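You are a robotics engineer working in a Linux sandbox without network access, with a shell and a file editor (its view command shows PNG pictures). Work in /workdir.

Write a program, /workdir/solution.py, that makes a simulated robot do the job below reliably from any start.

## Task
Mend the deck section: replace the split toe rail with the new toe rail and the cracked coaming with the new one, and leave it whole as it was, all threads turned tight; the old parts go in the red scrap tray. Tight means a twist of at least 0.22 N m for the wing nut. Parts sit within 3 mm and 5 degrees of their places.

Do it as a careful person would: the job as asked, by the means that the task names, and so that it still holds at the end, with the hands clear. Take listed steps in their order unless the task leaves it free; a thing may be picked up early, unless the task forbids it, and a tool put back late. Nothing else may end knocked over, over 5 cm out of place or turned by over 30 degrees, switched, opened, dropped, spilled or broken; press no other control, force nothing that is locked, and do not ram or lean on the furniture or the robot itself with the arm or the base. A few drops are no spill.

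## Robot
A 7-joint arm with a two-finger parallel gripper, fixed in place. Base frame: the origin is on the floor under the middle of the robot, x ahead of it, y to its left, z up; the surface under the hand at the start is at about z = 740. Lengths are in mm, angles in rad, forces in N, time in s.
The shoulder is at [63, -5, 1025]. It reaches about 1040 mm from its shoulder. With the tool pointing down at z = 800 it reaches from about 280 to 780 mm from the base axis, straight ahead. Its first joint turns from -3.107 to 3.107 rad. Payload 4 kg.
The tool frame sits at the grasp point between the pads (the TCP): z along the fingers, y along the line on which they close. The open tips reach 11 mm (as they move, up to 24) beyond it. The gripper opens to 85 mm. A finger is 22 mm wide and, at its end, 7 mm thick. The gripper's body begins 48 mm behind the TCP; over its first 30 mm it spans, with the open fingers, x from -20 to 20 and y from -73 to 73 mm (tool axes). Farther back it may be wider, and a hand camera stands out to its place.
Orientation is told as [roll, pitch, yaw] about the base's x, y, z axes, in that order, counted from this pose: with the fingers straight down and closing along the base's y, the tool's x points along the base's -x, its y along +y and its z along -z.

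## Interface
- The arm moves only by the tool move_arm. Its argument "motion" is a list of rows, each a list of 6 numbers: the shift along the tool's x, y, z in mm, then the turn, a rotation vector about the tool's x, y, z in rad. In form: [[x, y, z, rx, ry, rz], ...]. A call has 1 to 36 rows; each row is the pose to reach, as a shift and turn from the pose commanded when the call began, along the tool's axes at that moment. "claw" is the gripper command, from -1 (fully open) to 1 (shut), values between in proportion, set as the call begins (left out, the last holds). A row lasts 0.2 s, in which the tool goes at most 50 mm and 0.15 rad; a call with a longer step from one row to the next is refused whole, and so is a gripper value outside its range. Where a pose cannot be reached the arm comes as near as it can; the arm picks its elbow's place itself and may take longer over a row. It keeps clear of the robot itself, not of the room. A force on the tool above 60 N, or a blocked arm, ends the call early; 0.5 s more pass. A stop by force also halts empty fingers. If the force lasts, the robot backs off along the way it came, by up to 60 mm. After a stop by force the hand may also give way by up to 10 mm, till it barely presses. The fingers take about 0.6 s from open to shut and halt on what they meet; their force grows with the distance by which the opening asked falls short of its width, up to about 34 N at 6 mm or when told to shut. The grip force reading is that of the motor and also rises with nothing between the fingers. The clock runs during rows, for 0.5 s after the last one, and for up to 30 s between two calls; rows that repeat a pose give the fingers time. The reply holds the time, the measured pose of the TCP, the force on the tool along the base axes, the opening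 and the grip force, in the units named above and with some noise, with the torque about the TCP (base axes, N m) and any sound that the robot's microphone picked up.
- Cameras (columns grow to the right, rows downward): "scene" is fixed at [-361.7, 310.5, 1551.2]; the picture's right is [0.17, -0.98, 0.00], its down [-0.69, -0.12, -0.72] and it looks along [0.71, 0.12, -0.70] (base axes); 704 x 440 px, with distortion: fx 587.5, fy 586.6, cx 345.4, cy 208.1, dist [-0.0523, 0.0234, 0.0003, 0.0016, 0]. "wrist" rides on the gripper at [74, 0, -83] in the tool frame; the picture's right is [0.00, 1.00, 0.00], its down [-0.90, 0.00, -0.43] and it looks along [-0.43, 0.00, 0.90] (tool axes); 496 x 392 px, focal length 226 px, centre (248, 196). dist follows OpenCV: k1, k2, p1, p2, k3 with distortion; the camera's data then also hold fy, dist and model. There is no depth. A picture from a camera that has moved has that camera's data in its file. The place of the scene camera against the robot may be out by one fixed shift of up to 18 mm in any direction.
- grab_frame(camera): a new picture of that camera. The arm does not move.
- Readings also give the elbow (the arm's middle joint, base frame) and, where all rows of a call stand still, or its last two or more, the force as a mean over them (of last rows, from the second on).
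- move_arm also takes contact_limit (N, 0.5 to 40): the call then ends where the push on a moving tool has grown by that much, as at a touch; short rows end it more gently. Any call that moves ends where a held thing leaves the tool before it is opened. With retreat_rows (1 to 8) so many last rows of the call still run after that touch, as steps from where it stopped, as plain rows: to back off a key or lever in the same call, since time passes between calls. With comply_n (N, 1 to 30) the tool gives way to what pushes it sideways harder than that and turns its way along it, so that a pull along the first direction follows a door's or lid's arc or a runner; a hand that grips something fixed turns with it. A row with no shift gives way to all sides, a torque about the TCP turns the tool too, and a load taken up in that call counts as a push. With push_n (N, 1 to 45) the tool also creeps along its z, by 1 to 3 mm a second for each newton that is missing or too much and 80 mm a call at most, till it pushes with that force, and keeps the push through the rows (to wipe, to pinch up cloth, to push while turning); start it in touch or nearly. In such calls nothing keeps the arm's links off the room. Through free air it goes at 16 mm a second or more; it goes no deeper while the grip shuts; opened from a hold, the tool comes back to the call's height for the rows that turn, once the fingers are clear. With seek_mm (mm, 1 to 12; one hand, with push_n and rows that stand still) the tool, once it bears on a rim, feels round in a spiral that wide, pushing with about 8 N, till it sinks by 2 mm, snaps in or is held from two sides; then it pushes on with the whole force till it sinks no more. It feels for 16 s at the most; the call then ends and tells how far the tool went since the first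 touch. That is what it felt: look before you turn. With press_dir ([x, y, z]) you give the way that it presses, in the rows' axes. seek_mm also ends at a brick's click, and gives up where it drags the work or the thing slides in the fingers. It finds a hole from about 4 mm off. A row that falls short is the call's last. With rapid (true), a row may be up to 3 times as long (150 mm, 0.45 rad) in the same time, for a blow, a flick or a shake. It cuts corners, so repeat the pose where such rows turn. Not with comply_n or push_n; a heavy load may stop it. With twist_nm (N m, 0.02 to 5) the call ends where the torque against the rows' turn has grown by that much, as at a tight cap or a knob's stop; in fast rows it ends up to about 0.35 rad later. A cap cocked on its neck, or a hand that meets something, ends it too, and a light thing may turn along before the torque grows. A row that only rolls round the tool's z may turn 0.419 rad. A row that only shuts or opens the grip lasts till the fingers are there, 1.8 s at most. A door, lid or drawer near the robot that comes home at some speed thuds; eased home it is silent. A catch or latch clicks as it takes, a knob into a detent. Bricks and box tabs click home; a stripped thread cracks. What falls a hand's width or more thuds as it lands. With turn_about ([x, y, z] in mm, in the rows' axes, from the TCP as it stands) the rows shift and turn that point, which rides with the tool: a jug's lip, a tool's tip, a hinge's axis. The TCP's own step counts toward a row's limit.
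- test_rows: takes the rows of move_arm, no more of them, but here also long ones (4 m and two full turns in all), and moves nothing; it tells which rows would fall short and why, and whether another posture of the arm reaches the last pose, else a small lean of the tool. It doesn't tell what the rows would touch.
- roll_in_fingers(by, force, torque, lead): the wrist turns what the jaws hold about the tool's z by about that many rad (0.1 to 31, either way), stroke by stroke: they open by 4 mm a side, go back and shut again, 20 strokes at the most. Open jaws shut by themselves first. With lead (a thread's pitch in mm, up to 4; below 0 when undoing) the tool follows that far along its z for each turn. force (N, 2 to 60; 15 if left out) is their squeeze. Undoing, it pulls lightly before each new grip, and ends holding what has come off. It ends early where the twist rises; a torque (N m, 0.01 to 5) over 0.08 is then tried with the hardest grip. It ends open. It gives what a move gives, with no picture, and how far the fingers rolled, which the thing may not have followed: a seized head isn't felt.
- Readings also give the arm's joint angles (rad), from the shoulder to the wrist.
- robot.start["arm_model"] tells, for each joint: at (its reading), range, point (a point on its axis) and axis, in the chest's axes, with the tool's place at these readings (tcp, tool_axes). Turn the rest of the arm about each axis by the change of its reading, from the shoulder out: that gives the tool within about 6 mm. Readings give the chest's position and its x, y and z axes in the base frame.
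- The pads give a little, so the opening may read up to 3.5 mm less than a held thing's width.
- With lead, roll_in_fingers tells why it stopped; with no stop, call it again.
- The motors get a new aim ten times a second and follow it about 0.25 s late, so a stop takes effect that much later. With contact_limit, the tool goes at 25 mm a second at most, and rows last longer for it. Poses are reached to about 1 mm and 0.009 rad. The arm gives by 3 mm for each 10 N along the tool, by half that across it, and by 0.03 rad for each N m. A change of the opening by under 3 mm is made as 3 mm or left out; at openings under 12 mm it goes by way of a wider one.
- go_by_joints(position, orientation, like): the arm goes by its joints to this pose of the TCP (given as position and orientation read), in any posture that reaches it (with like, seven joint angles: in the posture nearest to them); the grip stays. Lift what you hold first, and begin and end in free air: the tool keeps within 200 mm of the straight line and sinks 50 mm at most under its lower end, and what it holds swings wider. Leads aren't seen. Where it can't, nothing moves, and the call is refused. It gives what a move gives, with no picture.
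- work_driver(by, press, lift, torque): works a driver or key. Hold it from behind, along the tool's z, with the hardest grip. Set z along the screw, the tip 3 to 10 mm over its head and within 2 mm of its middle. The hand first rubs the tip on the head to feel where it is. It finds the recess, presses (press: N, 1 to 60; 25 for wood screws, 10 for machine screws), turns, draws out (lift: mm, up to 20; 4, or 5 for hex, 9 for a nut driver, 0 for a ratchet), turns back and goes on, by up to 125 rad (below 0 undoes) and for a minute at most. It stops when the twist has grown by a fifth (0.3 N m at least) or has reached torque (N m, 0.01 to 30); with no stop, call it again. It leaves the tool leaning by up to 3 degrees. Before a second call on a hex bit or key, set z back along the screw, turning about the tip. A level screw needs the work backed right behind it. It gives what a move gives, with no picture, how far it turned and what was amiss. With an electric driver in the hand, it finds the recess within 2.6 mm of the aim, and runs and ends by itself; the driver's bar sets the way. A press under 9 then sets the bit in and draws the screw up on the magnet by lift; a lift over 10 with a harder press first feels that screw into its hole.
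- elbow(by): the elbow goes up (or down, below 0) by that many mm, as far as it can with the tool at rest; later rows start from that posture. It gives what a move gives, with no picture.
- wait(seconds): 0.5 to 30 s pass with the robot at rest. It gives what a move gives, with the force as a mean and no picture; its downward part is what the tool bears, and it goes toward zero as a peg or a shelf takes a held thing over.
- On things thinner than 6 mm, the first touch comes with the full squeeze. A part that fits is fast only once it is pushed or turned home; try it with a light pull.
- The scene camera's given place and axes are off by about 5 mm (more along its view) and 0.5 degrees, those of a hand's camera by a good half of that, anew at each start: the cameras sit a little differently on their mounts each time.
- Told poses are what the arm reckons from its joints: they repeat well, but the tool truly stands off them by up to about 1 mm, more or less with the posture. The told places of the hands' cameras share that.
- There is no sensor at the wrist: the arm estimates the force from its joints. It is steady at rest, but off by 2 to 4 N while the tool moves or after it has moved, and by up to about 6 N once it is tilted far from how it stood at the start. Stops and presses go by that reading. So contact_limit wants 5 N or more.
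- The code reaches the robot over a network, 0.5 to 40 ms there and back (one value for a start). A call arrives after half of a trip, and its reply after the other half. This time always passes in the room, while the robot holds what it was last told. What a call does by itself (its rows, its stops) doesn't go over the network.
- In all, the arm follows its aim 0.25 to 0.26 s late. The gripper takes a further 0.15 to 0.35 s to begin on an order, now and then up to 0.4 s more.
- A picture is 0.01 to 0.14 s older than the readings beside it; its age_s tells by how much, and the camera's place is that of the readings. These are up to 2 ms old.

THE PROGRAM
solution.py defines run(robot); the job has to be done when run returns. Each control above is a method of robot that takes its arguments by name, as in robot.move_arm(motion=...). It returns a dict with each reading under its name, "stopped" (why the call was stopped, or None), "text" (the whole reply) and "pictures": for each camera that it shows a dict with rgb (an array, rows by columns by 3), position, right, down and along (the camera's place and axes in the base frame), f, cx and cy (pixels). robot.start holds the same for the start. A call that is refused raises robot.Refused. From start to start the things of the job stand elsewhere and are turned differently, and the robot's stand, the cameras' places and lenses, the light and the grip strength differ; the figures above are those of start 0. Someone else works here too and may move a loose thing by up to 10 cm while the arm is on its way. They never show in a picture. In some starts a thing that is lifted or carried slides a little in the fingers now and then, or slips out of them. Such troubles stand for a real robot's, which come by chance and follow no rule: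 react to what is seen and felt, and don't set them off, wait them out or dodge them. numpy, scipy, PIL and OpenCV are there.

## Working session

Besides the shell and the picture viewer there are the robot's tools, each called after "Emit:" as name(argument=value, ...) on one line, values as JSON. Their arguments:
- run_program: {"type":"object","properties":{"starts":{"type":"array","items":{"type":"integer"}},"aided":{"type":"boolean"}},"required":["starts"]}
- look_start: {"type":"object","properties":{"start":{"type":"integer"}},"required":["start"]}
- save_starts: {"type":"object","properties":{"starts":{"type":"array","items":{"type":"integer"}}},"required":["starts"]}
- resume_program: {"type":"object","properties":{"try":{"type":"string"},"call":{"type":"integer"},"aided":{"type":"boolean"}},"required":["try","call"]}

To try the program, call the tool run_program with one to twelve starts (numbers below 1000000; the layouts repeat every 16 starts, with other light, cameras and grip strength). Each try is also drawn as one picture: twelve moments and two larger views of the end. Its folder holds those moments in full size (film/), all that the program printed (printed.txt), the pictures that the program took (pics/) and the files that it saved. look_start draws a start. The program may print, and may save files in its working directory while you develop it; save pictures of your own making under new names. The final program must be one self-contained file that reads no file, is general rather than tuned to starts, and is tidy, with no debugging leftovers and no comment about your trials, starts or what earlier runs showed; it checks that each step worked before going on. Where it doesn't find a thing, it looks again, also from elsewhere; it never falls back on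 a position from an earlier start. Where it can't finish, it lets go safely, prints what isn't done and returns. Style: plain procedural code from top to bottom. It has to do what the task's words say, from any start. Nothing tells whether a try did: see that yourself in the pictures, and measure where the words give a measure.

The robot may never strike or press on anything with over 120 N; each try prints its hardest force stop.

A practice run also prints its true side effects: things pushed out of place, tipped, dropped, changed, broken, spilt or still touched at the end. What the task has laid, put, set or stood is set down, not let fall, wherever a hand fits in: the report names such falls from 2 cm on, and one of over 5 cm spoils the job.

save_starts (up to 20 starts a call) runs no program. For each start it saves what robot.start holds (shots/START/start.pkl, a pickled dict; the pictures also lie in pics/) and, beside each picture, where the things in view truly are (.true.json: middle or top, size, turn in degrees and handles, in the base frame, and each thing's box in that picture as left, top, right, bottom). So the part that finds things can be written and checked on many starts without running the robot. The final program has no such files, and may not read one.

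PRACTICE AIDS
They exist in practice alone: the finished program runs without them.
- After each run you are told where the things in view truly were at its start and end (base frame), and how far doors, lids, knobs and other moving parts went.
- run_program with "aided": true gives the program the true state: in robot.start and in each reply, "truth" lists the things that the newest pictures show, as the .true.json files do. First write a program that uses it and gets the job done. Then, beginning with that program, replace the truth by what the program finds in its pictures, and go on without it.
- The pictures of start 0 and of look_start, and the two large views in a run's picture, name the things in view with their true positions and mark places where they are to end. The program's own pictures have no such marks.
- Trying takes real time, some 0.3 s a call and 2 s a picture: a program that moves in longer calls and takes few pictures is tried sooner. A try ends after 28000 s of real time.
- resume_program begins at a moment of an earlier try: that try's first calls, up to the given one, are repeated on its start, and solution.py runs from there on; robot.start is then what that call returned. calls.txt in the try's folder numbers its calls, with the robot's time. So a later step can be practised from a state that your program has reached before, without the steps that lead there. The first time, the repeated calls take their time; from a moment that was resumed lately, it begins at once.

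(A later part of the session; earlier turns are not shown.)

```bash
cd /workdir/dev && wc -l *.py && cat a_motion.py b_world.py
```

```text
  182 a_motion.py
  112 b_world.py
   11 build.py
  283 c_vision.py
   29 colstat.py
    8 crop.py
  181 d_find.py
  342 e_handle.py
   22 ed.py
   51 exp.py
   25 exp_common.py
   85 f_job.py
   75 harness.py
   17 lg.py
   40 lib0.py
    7 log.py
   10 mont.py
   23 off.py
   44 t_bias.py
   30 t_nut.py
   37 t_vis.py
   26 top2.py
   27 topmap.py
 1667 total
"""Mend the deck section: change the toe rail and the coaming, and bolt it all down again.

Lengths are in mm and angles in rad. A hand pose is [x, y, z, roll, lean, yaw]; a positive lean
raises the wrist camera. The deck's frame has x along the rails and y from toe rail to coaming.
"""
import itertools

import cv2
import numpy as np
from scipy.ndimage import maximum_filter1d
from scipy.spatial.transform import Rotation

PI = np.pi
UP = np.array([0.0, 0.0, 1.0])
TOOL_DOWN = np.diag([-1.0, 1.0, -1.0])
SHOULDER = np.array([60.0, 0.0, 1025.0])
ARM_SPAN = 728.0
WRIST_LENGTH = 310.0
TABLE = 740.0
S = {}
PLACES = {}


class Trouble(Exception):
    """A step went wrong; the text says what."""


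# ---------------------------------------------------------------- geometry

def spin(vector):
    return cv2.Rodrigues(np.array(vector, float))[0]


def turned(yaw):
    return spin([0, 0, yaw])


def frame(place, axes=np.eye(3)):
    return np.vstack([np.c_[axes, place], [0, 0, 0, 1]])


def moved(where, points):
    return np.asarray(points) @ where[:3, :3].T + where[:3, 3]


def nudged(where, change):
    """The frame shifted and turned along its own axes."""
    return where @ frame(change[:3], spin(change[3:]))


def lattice(*axes):
    return np.stack(np.meshgrid(*axes, indexing='ij'), -1).reshape(-1, len(axes))


def spaced(low, high, gap):
    return np.linspace(low, high, int(np.ceil(abs(high - low) / gap)) + 1)


def axes_of(pose):
    return turned(pose[5]) @ spin([0, pose[4], 0]) @ spin([pose[3], 0, 0]) @ TOOL_DOWN


def wrap(angle, period=2 * PI):
    return (angle + period / 2) % period - period / 2


def heading(vector):
    return np.arctan2(vector[1], vector[0])


def pose_of(place, axes):
    """The hand pose with these axes, its yaw counted so that the last joint stays in range."""
    roll, lean, yaw = Rotation.from_matrix(axes @ TOOL_DOWN).as_euler('xyz')
    outward = heading(place - SHOULDER) - PI
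    return np.r_[place, roll, lean, outward + wrap(yaw - outward)]


def tool_frame(pose):
    return frame(pose[:3], axes_of(pose))


def pose_at(where):
    return pose_of(where[:3, 3], where[:3, :3])


def hand(place, yaw, lean=0.0):
    return pose_of(np.array(place, float), axes_of([0, 0, 0, 0, lean, yaw]))


def raised(pose, height):
    return pose + np.r_[0, 0, height, 0, 0, 0]


def wrist_twist(pose):
    """About what the last joint reads at this pose."""
    return pose[5] - heading(pose[:3] - SHOULDER) + PI


def overreach(pose):
    wrist = pose[:3] - WRIST_LENGTH * axes_of(pose)[:, 2]
    return np.linalg.norm(wrist - SHOULDER) - ARM_SPAN


def in_reach(pose):
    return (overreach(pose) <= 0 and abs(wrist_twist(pose)) < 2.65
            and np.linalg.norm(pose[:2]) > 290)


def drawn_in(pose):
    """The pose, drawn toward the robot as far as its reach asks."""
    pose = np.array(pose, float)
    inward = np.r_[SHOULDER[:2] - pose[:2], 0, 0, 0, 0]
    while overreach(pose) > 0:
        pose += 3 * inward / np.linalg.norm(inward)
    return pose


# ---------------------------------------------------------------- moving the arm

def take_readings(reply):
    """Keeps the measured pose, its yaw counted on from the pose last aimed at."""
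    now = np.r_[reply['position'], reply['orientation']].astype(float)
    now[5] = S['aim'][5] + wrap(now[5] - S['aim'][5])
    S.update(now=now, width=reply['gripper_width'], stopped=reply['stopped'] or '',
             joints=reply['joint angles'])
    held = S['held']
    if held:
        PLACES[held] = tool_frame(now) @ np.linalg.inv(S['grasp'])
        if 'left the tool' in S['stopped'] or S['width'] < 2:
            S.update(held=None, aim=now.copy())
            raise Trouble('the %s slipped out of the fingers' % held)


def send(poses, opening=None, **options):
    """Runs through the poses, one to a row, and keeps track of the pose that the arm aims at."""
    if opening is not None:
        options['claw'] = float(np.clip(1 - opening / 42.5, -1, 1))
    poses = [np.array(pose, float) for pose in poses]
    while poses:
        start, axes = S['aim'], axes_of(S['aim'])
        count = 1 + max(i for i in range(min(36, len(poses)))
                        if i == 0 or all(abs(p[5] - start[5]) < PI + 0.01 for p in poses[:i + 1]))
        batch, poses = poses[:count], poses[count:]
        rows = []
        for pose in batch:
            turn = Rotation.from_matrix(axes.T @ axes_of(pose)).as_rotvec()
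            if rows and np.linalg.norm(turn - rows[-1][3:]) > PI:
                turn *= 1 - 2 * PI / np.linalg.norm(turn)
            rows.append([float(x) for x in np.r_[axes.T @ (pose[:3] - start[:3]), turn]])
        reply = S['robot'].move_arm(motion=rows, **options)
        S['aim'] = (start + batch[-1]) / 2
        take_readings(reply)
        S['aim'] = batch[-1]
        if "on the row's line" in S['stopped']:
            weight = np.array([1, 1, 1, 100, 100, 100])
            line, gone = (batch[-1] - start) * weight, (S['now'] - start) * weight
            S['aim'] = start + (batch[-1] - start) * (gone @ line) / (line @ line)
        elif S['stopped'] or np.linalg.norm(S['now'][:3] - S['aim'][:3]) > 6:
            S['aim'] = S['now'].copy()
        if S['stopped']:
            return False
    return True


def path(*goals, step=45.0, swing=0.14, start=None):
    """Rows from the present aim through the goals, on straight lines."""
    poses, last = [], S['aim'] if start is None else start
    for goal in goals:
        change = goal - last
        count = max(1, np.linalg.norm(change[:3]) / step, np.abs(change[3:]).sum() / swing)
        count = int(np.ceil(count - 1e-6))
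        poses += [last + change * (i + 1) / count for i in range(count)]
        last = goal
    return poses


def go(*goals, step=45.0, **options):
    return send(path(*goals, step=step), **options)


def set_opening(width):
    send([S['aim']], opening=width)


# ---------------------------------------------------------------- the things, as boxes

DECK, TRAY = 'deck', 'scrap tray'
OLD_RAIL, NEW_RAIL, TRACK = 'split toe rail', 'new toe rail', 'sheet track'
OLD_COAMING, NEW_COAMING, CAP = 'cracked coaming', 'new coaming', 'coaming cap'
NUTS = ['wing nut %d' % number for number in (1, 2, 3, 4)]
BARS = [OLD_RAIL, NEW_RAIL, TRACK, OLD_COAMING, NEW_COAMING, CAP]
SIZES = {DECK: (370, 190, 42), TRAY: (175, 355, 35), TRACK: (270, 24, 10), CAP: (320, 30, 12),
         OLD_RAIL: (320, 32, 38), NEW_RAIL: (320, 32, 38),
         OLD_COAMING: (320, 24, 84), NEW_COAMING: (320, 24, 84)}
SIZES.update({nut: (41, 17, 21) for nut in NUTS})
SIZES = {name: np.array(size, float) for name, size in SIZES.items()}
# Where the middle of each part belongs, seen from the middle of the deck.
SEATS = {OLD_RAIL: (0, -57, 40), NEW_RAIL: (0, -57, 40), TRACK: (0, -57, 64),
         OLD_COAMING: (0, 53, 63), NEW_COAMING: (0, 53, 63), CAP: (0, 53, 111),
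         NUTS[0]: (100, -57, 79.5), NUTS[1]: (-100, -57, 79.5),
         NUTS[2]: (100, 53, 127.5), NUTS[3]: (-100, 53, 127.5)}
HOLE_AT = 100.0
HOLE_RADIUS = 5.0
STUD_SPARE = 14.0
TRAY_FLOOR = 4.0
MAP_CELL = 4.0
MAP_CORNER = np.array([-520.0, -700.0])
MAP_SHAPE = (400, 470)


def seat(name):
    return PLACES[DECK] @ frame(SEATS[name])


def stud_top(name):
    """Height of the studs that this part sits on."""
    return seat(NUTS[0] if SEATS[name][1] < 0 else NUTS[2])[2, 3] - SIZES[NUTS[0]][2] / 2 + STUD_SPARE


def skin(name, gap=10.0):
    """Points on the faces of a thing's box, in its own frame."""
    half = SIZES[name] / 2
    points = lattice(*[spaced(-h, h, gap) for h in half])
    return points[(np.abs(points) > half - 0.01).any(1)]


def boxes_of(name):
    """Middle and size of the boxes that make up a thing, in its own frame."""
    length, width, height = SIZES[name]
    if name == TRAY:
        return ([((0, 0, (TRAY_FLOOR - height) / 2), (length, width, TRAY_FLOOR))]
                + [((side * (length / 2 - 4), 0, 0), (6, width - 2, height)) for side in (-1, 1)]
                + [((0, side * (width / 2 - 4), 0), (length - 2, 6, height)) for side in (-1, 1)])
    boxes = [((0, 0, 0), SIZES[name])]
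    if name == DECK:
        boxes += [((x, 0, -10), (46, 232, 22)) for x in (-130, 130)]
        for x, y, z in (SEATS[nut] for nut in NUTS):
            top = z - SIZES[NUTS[0]][2] / 2 + STUD_SPARE
            boxes.append(((x, y, top / 2), (8, 8, top)))
    return boxes


def entry(starts, ways, margin=0.0, skip=()):
    """How far along each ray it first enters a known thing; infinite where it meets none."""
    nearest = np.full(np.broadcast(starts, ways).shape[:-1], np.inf)
    for name, where in PLACES.items():
        if name in skip:
            continue
        start, way = (starts - where[:3, 3]) @ where[:3, :3], ways @ where[:3, :3]
        way = np.where(np.abs(way) < 1e-9, 1e-9, way)
        for middle, size in boxes_of(name):
            centre, half = (middle - start) / way, (np.array(size) / 2 + margin) / np.abs(way)
            near, far = (centre - half).max(-1), (centre + half).min(-1)
            nearest = np.where((near < far) & (far > 0), np.minimum(nearest, near), nearest)
    return nearest


def map_points(height):
    cells = lattice(np.arange(MAP_SHAPE[0]), np.arange(MAP_SHAPE[1]))
    return np.c_[MAP_CORNER + MAP_CELL * cells, np.full(len(cells), height)].reshape(*MAP_SHAPE, 3)


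def on_map(layer, points):
    cells = np.rint((points[..., :2] - MAP_CORNER) / MAP_CELL).astype(int)
    cells = np.clip(cells, 0, np.array(MAP_SHAPE) - 1)
    return layer[cells[..., 0], cells[..., 1]]


def ground(points, margin=0.0, skip=()):
    """Height of what lies under each point, with all things grown sideways by the margin."""
    above = points * [1, 1, 0] + 2000 * UP
    known = 2000 - entry(above, -UP, margin, skip) - margin
    return np.maximum(known, on_map(S['clutter'], points))


def tip_reach(opening):
    return np.interp(opening, [0, 17, 32, 50, 85], [24.0, 24.4, 23.6, 20.7, 10.7])


def hand_points(opening):
    """Points on the outside of the hand and its camera, in the tool frame."""
    gap, tip = opening / 2, tip_reach(opening)
    slabs = [(-11, 11, gap, gap + 8, tip), (-11, 11, gap, gap + 20, tip - 34),
             (-14, 14, gap, gap + 32, tip - 44), (-20, 20, 0, max(gap + 32, 50), -48),
             (-40, 40, 0, 73, -65), (45, 105, 0, 25, -62), (-42, 42, 0, 45, -130)]
    points = np.vstack([lattice(spaced(x0, x1, 12), spaced(y0, y1, 12), [z])
                        for x0, x1, y0, y1, z in slabs])
    return np.vstack([points, points * [1, -1, 1]])


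def headroom(poses, points, margin, skip=()):
    """For each pose, how far the points that ride with the tool stay over what is under them."""
    riding = np.array([moved(tool_frame(pose), points) for pose in poses])
    return (riding[..., 2] - ground(riding, margin, skip)).min(1)
```

```bash
cd /workdir/dev && cat c_vision.py
```

```text
# ---------------------------------------------------------------- seeing

# A tint is the logarithm of red and of blue over green, less that of the table. The tint of each
# thing lies near a line from its dullest to its richest look; the last number tells how near.
COLOURS = {NEW_RAIL: ((0.55, -0.6), (0.75, -1.1), 0.13), NEW_COAMING: ((0.7, -0.42), (1.15, -0.75), 0.13),
           OLD_RAIL: ((0.31, -0.3), (0.35, -0.37), 0.05), OLD_COAMING: ((0.31, -0.3), (0.35, -0.37), 0.05),
           TRACK: ((0.22, -0.16), (0.4, -0.4), 0.08), CAP: ((0.37, -0.46), (0.47, -0.7), 0.07),
           TRAY: ((0.9, -0.29), (1.6, -0.45), 0.11)}
BRASS = np.array([0.65, -1.05])


def make_view(picture, opening):
    """A wrist picture with its camera's frame and its colours counted from those of the table."""
    rgb = np.asarray(picture['rgb'], np.float32)
    light = np.log(cv2.GaussianBlur(rgb, (0, 0), 0.7) + 4)
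    tint = light[..., ::2] - light[..., 1:2]
    blueness = tint[..., 1] - tint[..., 0]
    blue = (blueness > max(0.15, 0.6 * np.percentile(blueness, 97))) & (rgb[..., 2] > 50)
    if blue.mean() > 0.08:
        S['table tint'] = np.median(tint[blue], axis=0)
    tint = tint - S.get('table tint', np.array([-0.21, 0.15], np.float32))
    axes = np.array([picture['right'], picture['down'], picture['along']], float).T
    rows, columns = np.indices(rgb.shape[:2])
    beside = np.abs(columns - picture['cx']) > 0.8 * opening - 5
    fingers = (rows > 327) | (beside & (rows > np.interp(opening, [30, 85], [210, 222])))
    return dict(image=np.sqrt(cv2.GaussianBlur(rgb, (0, 0), 0.6)), tint=tint.astype(np.float32),
                camera=frame(picture['position'], axes), f=picture['f'], open=~fingers,
                centre=np.array([picture['cx'], picture['cy']], float) - 0.5)


def snap():
    send([S['aim']])
    picture = S['robot'].grab_frame(camera='wrist')['pictures']['wrist']
    S['view'] = make_view(picture, S['width'])
    return S['view']


def camera_of(view, mount=None):
    return nudged(view['camera'], S['mount'] if mount is None else mount)


def project(view, points, mount=None):
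    camera = camera_of(view, mount)
    local = (points - camera[:3, 3]) @ camera[:3, :3]
    return view['centre'] + view['f'] * local[..., :2] / np.maximum(local[..., 2:], 1e-3)


def sample(image, pixels):
    """The image at these pixels, and zero outside it."""
    flat = np.clip(pixels, -9, 9999).reshape(-1, 2).astype(np.float32)
    padded = np.resize(flat, (-(-len(flat) // 500), 500, 2))
    values = cv2.remap(image.astype(np.float32), padded, None, cv2.INTER_LINEAR)
    return values.reshape(-1, *image.shape[2:])[:len(flat)].reshape(pixels.shape[:-1] + image.shape[2:])


def in_picture(view, pixels):
    return sample(view['open'], pixels) > 0.99


def in_sight(view, points, skip=()):
    eye = camera_of(view)[:3, 3]
    return in_picture(view, project(view, points)) & (entry(eye, points - eye, -0.8, skip) > 0.995)


def tableness(view):
    return np.clip((0.24 - np.linalg.norm(view['tint'], axis=-1)) / 0.1, 0, 1)


def likeness(view, name):
    """For each pixel, from 0 to 1, how well it has the colour of this thing."""
    dull, rich, near = COLOURS[name]
    line, tint = np.subtract(rich, dull), view['tint'] - dull
    off = tint - np.clip(tint @ line / (line @ line), 0, 1)[..., None] * line
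    return np.clip(2.5 - 2 * np.linalg.norm(off, axis=-1) / near, 0, 1)


def seen_from_above(views, masks, height, unseen):
    """The masks laid out on the map at this height, as a mean over the views that show each cell."""
    points, total, count = map_points(height), 0.0, 0.0
    for view, mask in zip(views, masks):
        pixels = project(view, points)
        shown = in_picture(view, pixels)
        total, count = total + shown * sample(mask, pixels), count + shown
    return np.where(count > 0, total / np.maximum(count, 1), unseen).astype(np.float32)


def likely_places(views, name, height, width, count=3):
    """Level frames at this height where a face of the thing's length and this width has its colour."""
    layer = seen_from_above(views, [likeness(view, name) for view in views], height, 0.3) - 0.3
    length = SIZES[name][0]
    reach = int(np.hypot(length, width) / 2 / MAP_CELL) + 5
    cells = MAP_CELL * lattice(*[np.arange(-reach, reach + 1)] * 2).reshape(2 * reach + 1, -1, 2)
    yaws, scores = np.arange(0, PI, PI / 72), []
    for yaw in yaws:
        beyond = (np.abs(cells @ turned(yaw)[:2, :2]) - [length / 2, width / 2]).max(-1)
        inner, ring = np.clip(0.5 - beyond / MAP_CELL, 0, 1), (beyond > 2) & (beyond < 16)
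        scores.append(cv2.filter2D(layer, -1, inner / inner.sum() - 0.6 * ring / ring.sum(),
                                   borderType=cv2.BORDER_CONSTANT))
    best, which, points, places = np.max(scores, 0), np.argmax(scores, 0), map_points(height), []
    while len(places) < count and best.max() > 0.2:
        cell = np.unravel_index(best.argmax(), MAP_SHAPE)
        places.append(frame(points[cell], turned(yaws[which[cell]])))
        best[np.linalg.norm(points - points[cell], axis=-1) < 90] = 0
    return places


def rectangle(length, width, height, gap):
    """Points round a level rectangle, each with the way that its edge runs."""
    xs, ys = spaced(4 - length / 2, length / 2 - 4, gap), spaced(4 - width / 2, width / 2 - 4, gap / 2)
    return np.vstack([lattice(xs, [-width / 2, width / 2], [height], [1], [0], [0]),
                      lattice([-length / 2, length / 2], ys, [height], [0], [1], [0])])


def outline(name):
    """Points on the edges of a thing, in its own frame, each with the way that its edge runs."""
    length, width, height = SIZES[name]
    if name == DECK:
        return np.vstack([rectangle(length, width, height / 2, 12), rectangle(341, 60, height / 2, 12)])
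    if name == TRAY:
        rim = rectangle(length - 4, width - 4, height / 2 - 1, 12)
        return rim[(np.abs(rim[:, :2]) < [length / 2 - 16, width / 2 - 16]).any(1)]
    round_hole = np.arange(0, 2 * PI, PI / 8)
    cos, sin, flat = np.cos(round_hole), np.sin(round_hole), 0 * round_hole
    edges = [rectangle(length, width, z, 10) for z in (-height / 2, height / 2)]
    edges += [np.c_[x + HOLE_RADIUS * cos, HOLE_RADIUS * sin, flat + z, -sin, cos, flat]
              for x in (-HOLE_AT, HOLE_AT) for z in (-height / 2, height / 2)]
    edges.append(lattice([-length / 2, length / 2], [-width / 2, width / 2],
                         spaced(4 - height / 2, height / 2 - 4, 8), [0], [0], [1]))
    return np.vstack(edges)


def edges_near(view, points, ways, reach):
    """The sharpest edge across each of these edge points: its pixel, its normal and its sharpness."""
    pixels = project(view, points)
    along = project(view, points + ways) - pixels
    along /= np.linalg.norm(along, axis=1, keepdims=True) + 1e-9
    across = along[:, ::-1] * [1, -1]
    steps = np.arange(-reach - 1, reach + 1.1, 0.5)
    lines = pixels[:, None] + steps[:, None] * across[:, None]
    profile = sum(sample(view['image'], lines + side * along[:, None]) for side in (-1, 0, 1)) / 3
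    slope = np.linalg.norm(profile[:, 2:] - profile[:, :-2], axis=-1)
    before, middle, after = slope[:, :-2], slope[:, 1:-1], slope[:, 2:]
    peaks = middle * ((middle >= before) & (middle > after))
    pick = (np.minimum(peaks, 1.5) + 0.1 * peaks) * np.exp(-(steps[2:-2] / reach) ** 2)
    at = np.arange(len(points)), pick.argmax(1)
    bend = np.minimum(before[at] - 2 * middle[at] + after[at], -1e-6)
    offset = steps[2:-2][at[1]] + 0.5 * np.clip((before[at] - after[at]) / (2 * bend), -0.5, 0.5)
    return pixels + offset[:, None] * across, across, peaks[at]


def fit(views, names, spread, mount_spread=np.zeros(6), reaches=(10, 6, 3, 2)):
    """Moves the things as one until their edges lie on those in the views.

    The spreads tell how far the first thing and the camera's mount may be off along their own axes.
    Returns the share of the edge points in sight that have an edge on them: of those on lengthwise
    edges or of the others, whichever is less.
    """
    origin, mount = PLACES[names[0]], S['mount']
    within = {name: np.linalg.inv(origin) @ PLACES[name] for name in names}
    points = np.vstack([moved(within[name], outline(name)[:, :3]) for name in names])
    ways = np.vstack([outline(name)[:, 3:] @ within[name][:3, :3].T for name in names])
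    scale, state = np.r_[spread, mount_spread], np.zeros(12)

    def misses(trial):
        where, change = nudged(origin, (trial * scale)[:6]), (trial * scale)[6:]
        return np.concatenate([((project(view, moved(where, own), mount + change) - pixels) * across).sum(1)
                               for view, own, pixels, across in found])

    for reach in reaches:
        where, found, shown, sharp = PLACES[names[0]], [], [], []
        for view in views:
            visible = in_sight(view, moved(where, points))
            if visible.any():
                pixels, across, sharpness = edges_near(view, moved(where, points[visible]),
                                                       ways[visible] @ where[:3, :3].T, reach)
                clear = sharpness > 0.3
                found.append((view, points[visible][clear], pixels[clear], across[clear]))
                shown += list(np.abs(ways[visible, 0]) > 0.99)
                sharp += list(clear)
        if sum(sharp) < 20:
            return 0.0
        for _ in range(5):
            miss = misses(state)
            slopes = np.stack([(misses(state + 1e-3 * unit) - miss) / 1e-3 if size else 0 * miss
                               for unit, size in zip(np.eye(12), scale)], 1)
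            weighted = slopes.T / (1 + (3 * miss / reach) ** 2)
            state -= np.linalg.solve(weighted @ slopes + np.eye(12), weighted @ miss + state)
        S['mount'] = mount + (state * scale)[6:]
        PLACES.update({name: nudged(origin, (state * scale)[:6]) @ within[name] for name in names})
    lengthwise, hit = np.array(shown), np.array(sharp)
    distance = np.linalg.norm(views[0]['camera'][:3, 3] - origin[:3, 3])
    hit[hit.copy()] = np.abs(misses(state)) < max(1.4, 1.4 * views[0]['f'] / distance)
    return min(hit[group].mean() for group in (lengthwise, ~lengthwise) if group.sum() >= 6)


def has_colour(view, name):
    """Whether what shows of the thing's place has the thing's colour."""
    points = moved(PLACES[name], skin(name) * [0.97, 0.6, 1])
    points = points[in_sight(view, points)]
    return len(points) > 10 and sample(likeness(view, name), project(view, points)).mean() > 0.4


def brassiness(view):
    """For each pixel, from 0 to 1, how far it stands out from its surroundings toward brass."""
    coded = np.clip(128 + 80 * view['tint'], 0, 255).astype(np.uint8)
    around = (np.dstack([cv2.medianBlur(coded[..., i].copy(), 51) for i in (0, 1)]) - 128.0) / 80
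    toward = BRASS - around
    share = ((view['tint'] - around) * toward).sum(-1) / np.maximum((toward ** 2).sum(-1), 0.15)
    return np.clip(share / 0.7, 0, 1) * view['open']


def nut_pieces():
    """The boss and the wings as convex bodies, in the nut's own frame."""
    ring = np.arange(0, 2 * PI, PI / 8)
    boss = np.vstack([np.c_[radius * np.cos(ring), radius * np.sin(ring), z + 0 * ring]
                      for radius, z in ((8.5, -10.5), (7, 1.5))])
    profile = [(7, -9.5), (14, -6.5), (20.5, 2.5), (20.5, 7.5), (18, 10.5), (14, 9.5), (7, -0.5)]
    wing = np.array([(x, y, z) for x, z in profile for y in (-1.8, 1.8)])
    return [boss, wing, wing * [-1, 1, 1]]


def climb(score, start, spread, rounds=14, tries=40):
    """The frame near this one with the best score, found by ever narrower random trials."""
    chance, mean, spread = np.random.default_rng(0), np.zeros(6), np.array(spread, float)
    for _ in range(rounds):
        trials = mean + spread * chance.standard_normal((tries, 6))
        best = trials[np.argsort([-score(nudged(start, trial)) for trial in trials])[:tries // 5]]
        mean, spread = best.mean(0), 0.4 * spread + 0.6 * best.std(0)
    return nudged(start, mean)


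def fit_nut(views, name, spread):
    """Moves the nut until its shape covers the brass in the views; returns how well they overlap."""
    pieces, windows = nut_pieces(), []
    for view in views:
        middle = project(view, PLACES[name][:3, 3])
        zoom = np.linalg.norm(camera_of(view)[:3, 3] - PLACES[name][:3, 3]) / view['f'] / 0.5
        cells = lattice(np.arange(160), np.arange(160))[:, ::-1].reshape(160, 160, 2)
        windows.append((view, middle, zoom, sample(brassiness(view), middle + (cells - 80) / zoom)))

    def shapes(where):
        for view, middle, zoom, brass in windows:
            shape = np.zeros((160, 160), np.uint8)
            for piece in pieces:
                corners = 80 + zoom * (project(view, moved(where, piece)) - middle)
                cv2.fillConvexPoly(shape, cv2.convexHull(np.rint(8 * corners).astype(np.int32)), 1, shift=3)
            yield shape, brass

    PLACES[name] = climb(lambda where: sum((brass[shape > 0] - 0.4).sum() for shape, brass in shapes(where)),
                         PLACES[name], spread)
    return min(brass[shape > 0].sum() / (1 + np.maximum(shape, brass * cv2.dilate(shape, np.ones((21, 21)))).sum())
               for shape, brass in shapes(PLACES[name]))


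def covered(view):
    """The pixels on which known things, or the fingers, lie."""
    cover = np.uint8(~view['open'])
    for name, where in PLACES.items():
        for middle, size in boxes_of(name):
            corners = moved(where, middle + lattice(*[(-half, half) for half in np.array(size) / 2 + 6]))
            if (moved(np.linalg.inv(camera_of(view)), corners)[:, 2] > 10).all():
                cv2.fillConvexPoly(cover, cv2.convexHull(np.rint(project(view, corners)).astype(np.int32)), 1)
    return cover > 0


def map_table(views):
    """Maps the bare table, and how high unknown things on it may reach, by where its blue shows."""
    blues = [tableness(view) for view in views]
    bare = seen_from_above(views, [blue > 0.5 for blue in blues], TABLE, 0) > 0.05
    strange = seen_from_above(views, [~covered(view) for view in views], TABLE, 0) > 0.05
    points = map_points(TABLE)
    behind = moved(np.linalg.inv(PLACES[DECK]), points)[..., 1] > -SIZES[DECK][1] / 2
    solid = cv2.morphologyEx(np.uint8(strange & ~bare & behind), cv2.MORPH_OPEN, np.ones((4, 4))) > 0
    heights = np.full(MAP_SHAPE, TABLE, np.float32)
    for height in np.arange(TABLE + 20, TABLE + 300, 20):
        heights[solid] = height
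        for view, blue in zip(views, blues):
            solid[solid] = sample(blue * view['open'], project(view, map_points(height)[solid])) < 0.5
    S['clutter'] = cv2.dilate(heights, np.ones((5, 5)))
    S['table edge'] = MAP_CELL * cv2.distanceTransform(np.uint8(bare | behind), cv2.DIST_L2, 5)
    S['bare'] = MAP_CELL * cv2.distanceTransform(np.uint8(bare), cv2.DIST_L2, 5)
```

```bash
cd /workdir/dev && cat d_find.py
```

```text
# ---------------------------------------------------------------- getting about

def riding_points():
    """The hand and what it holds, as points in the tool frame."""
    points = hand_points(S['width'])
    if S['held']:
        points = np.vstack([points, moved(np.linalg.inv(S['grasp']), skin(S['held'], 14))])
    return points


def cleared(poses, margin):
    """The poses, raised over what lies under them and drawn into the arm's reach."""
    poses, points = np.array(poses), riding_points()
    for _ in range(3):
        poses[:, 2] += np.maximum(0, margin - headroom(poses, points, margin, [S['held']]))
        if all(overreach(pose) <= 0 for pose in poses):
            break
        poses = np.array([drawn_in(pose) for pose in poses])
    return poses


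def travel(goal, margin=12.0):
    """Goes to the pose through free air, over whatever is in the way and no higher than that needs."""
    start, best = S['aim'], None
    stride = 1 if S['held'] else 2
    inward = np.r_[SHOULDER[:2] - (start + goal)[:2] / 2, 0, 0, 0, 0]
    for pull, share in itertools.product((0, 90), (0.5, 0, 1)):
        via = (start + goal) / 2 + pull * inward / np.linalg.norm(inward)
        via[5] = start[5] + share * (goal[5] - start[5])
        poses = cleared([start] + path(via, goal, step=23, swing=0.14 / stride), margin)
        heights = np.minimum(np.maximum.accumulate(poses[:, 2]), np.maximum.accumulate(poses[::-1, 2])[::-1])
        poses[:, 2] = maximum_filter1d(heights, 2 * stride + 1)
        cost = len(poses) + heights.max() / 8
        if best is None or cost < best[0]:
            best = cost, [drawn_in(pose) for pose in [*poses[:-1:stride], poses[-1]]]
        if heights.max() < max(start[2], goal[2], TABLE + 200) + 30:
            break
    if not go(*best[1], goal, step=30 if S['held'] else 48):
        raise Trouble('the arm was stopped on its way: ' + S['stopped'])
    S['aim'] = S['aim'] + 0.3 * (S['now'] - S['aim'])


def look_from(pose):
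    travel(cleared([pose], 25)[0], 20)
    return snap()


def high_pose(azimuth, lean):
    return hand(SHOULDER + [470 * np.cos(azimuth), 470 * np.sin(azimuth), 95], azimuth - PI, lean)


def pose_over(place, yaw, height, lean=0.4):
    """A pose over the place with the camera along this line, to the side that the wrist likes best."""
    return min((hand(place + height * UP, yaw + flip, lean) for flip in (0, PI)),
               key=lambda pose: abs(wrist_twist(pose)) + abs(pose[5] - S['aim'][5]) / 3)


def straighten_arm():
    """Brings the arm to its plain posture, elbow up and the last joint in the middle of its range."""
    for azimuth in (np.clip(heading(S['now'][:3] - SHOULDER), -0.1, 1.3), 0.9, 0.5, 0.1):
        pose = high_pose(azimuth, 0.3)
        try:
            reply = S['robot'].go_by_joints(position=list(pose[:3]), orientation=[0, pose[4], wrap(pose[5])],
                                            like=[azimuth, 0.2, 0, 1.3, 0, 1.3, 0])
        except S['robot'].Refused:
            continue
        S['aim'] = pose
        take_readings(reply)
        return
    go(high_pose(0.6, 0.3))


# ---------------------------------------------------------------- finding things

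LEVEL = np.array([15, 15, 0, 0, 0, 0.1])
DECK_PARTS = [OLD_RAIL, TRACK, OLD_COAMING, CAP]


def lying_places(views, name):
    """Where the thing may stand on the table, by its colour."""
    height = SIZES[name][2]
    return [place @ frame(-height / 2 * UP)
            for place in likely_places(views, name, TABLE + height, SIZES[name][1])]


def recognise(view, name):
    """Whether the view shows the thing near its last known place, which is then put right."""
    last = PLACES[name]
    if name in NUTS:
        if fit_nut([view], name, [5, 5, 0, 0, 0, 0.3]) > 0.55:
            return True
    else:
        if fit([view], [name], LEVEL) > 0.55 and has_colour(view, name):
            return True
        for place in lying_places([view], name):
            PLACES[name] = place if place[:, 0] @ last[:, 0] > 0 else nudged(place, [0, 0, 0, 0, 0, PI])
            if (np.linalg.norm(place[:2, 3] - last[:2, 3]) < 150
                    and fit([view], [name], LEVEL) > 0.65 and has_colour(view, name)):
                return True
    PLACES[name] = last
    return False


def look_at(name):
    where = PLACES[name]
    height = 60 if name in NUTS else 230 if name == TRAY else 180 + SIZES[name][2] / 2
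    return look_from(pose_over(where[:3, 3], heading(where[:, 1 if name == TRAY else 0]), height))


def search(name, views):
    """Looks closely at each place where these views may show the thing, until it is found."""
    for place in lying_places(views, name):
        PLACES[name] = place
        if recognise(look_at(name), name) or recognise(look_at(name), name):
            return True
    PLACES.pop(name, None)
    return False


def sweeps():
    """Gives ever more views of the table from high up."""
    views = []
    for lean, azimuths in ((0.3, (1.4, 0.65, -0.1)), (0.65, (-0.7, 0.1, 0.9, 1.7)), (0.1, (1.9, 1.0, 0.3, -0.6))):
        views = views + [look_from(high_pose(azimuth, lean)) for azimuth in azimuths]
        yield views


def locate(name):
    """Finds the thing anew, where it was last known or elsewhere."""
    if name in PLACES and recognise(look_at(name), name):
        return
    if not any(search(name, views) for views in sweeps()):
        raise Trouble('the %s was not found' % name)


def set_deck(where):
    PLACES[DECK] = where
    PLACES.update({name: seat(name) for name in DECK_PARTS + NUTS})


def find_deck(views):
    """Finds the deck by its yellow cap, and from close views of it also how the camera truly sits."""
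    for place in likely_places(views, CAP, TABLE + 138, SIZES[CAP][1]):
        fits = []
        for flip in (0, PI):
            set_deck(nudged(place, [0, 0, -SIZES[CAP][2] / 2, 0, 0, flip]) @ frame(-np.array(SEATS[CAP])))
            fits.append((fit(views, [DECK] + DECK_PARTS, LEVEL, reaches=(8, 6, 4, 3)), flip, PLACES[DECK]))
        set_deck(max(fits)[2])
        close = [look_from(pose_at(PLACES[DECK] @ tool_frame(np.array(pose))))
                 for pose in ([60, -57, 180, 0, 0, PI], [0, 0, 240, 0, 0, -PI / 2],
                              [0, -57, 220, 0, 0.35, -PI / 2], [-60, -57, 180, 0, 0, 0])]
        for depth in (0, -8, 8):
            S['mount'] = np.r_[0, 0, depth, 0, 0, 0.0]
            set_deck(max(fits)[2])
            if fit(close, [DECK] + DECK_PARTS, LEVEL, np.r_[3, 3, 7, [0.006] * 3], (10, 8, 6, 4, 3, 2, 2)) > 0.7:
                set_deck(PLACES[DECK])
                return close
    S['mount'] = np.zeros(6)
    PLACES.clear()
    return []


def survey():
    """Finds the deck, the tray and the new parts, and maps the rest of the table."""
    straighten_arm()
    for views in sweeps():
        for name in (TRAY, NEW_RAIL, NEW_COAMING):
            for place in lying_places(views, name)[:1]:
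                PLACES[name] = place
        close = find_deck(views)
        if close:
            break
    else:
        raise Trouble('the deck was not found')
    map_table(views + close)
    for name in (TRAY, NEW_RAIL, NEW_COAMING):
        locate(name)
        close.append(S['view'])
    map_table(views + close)
```

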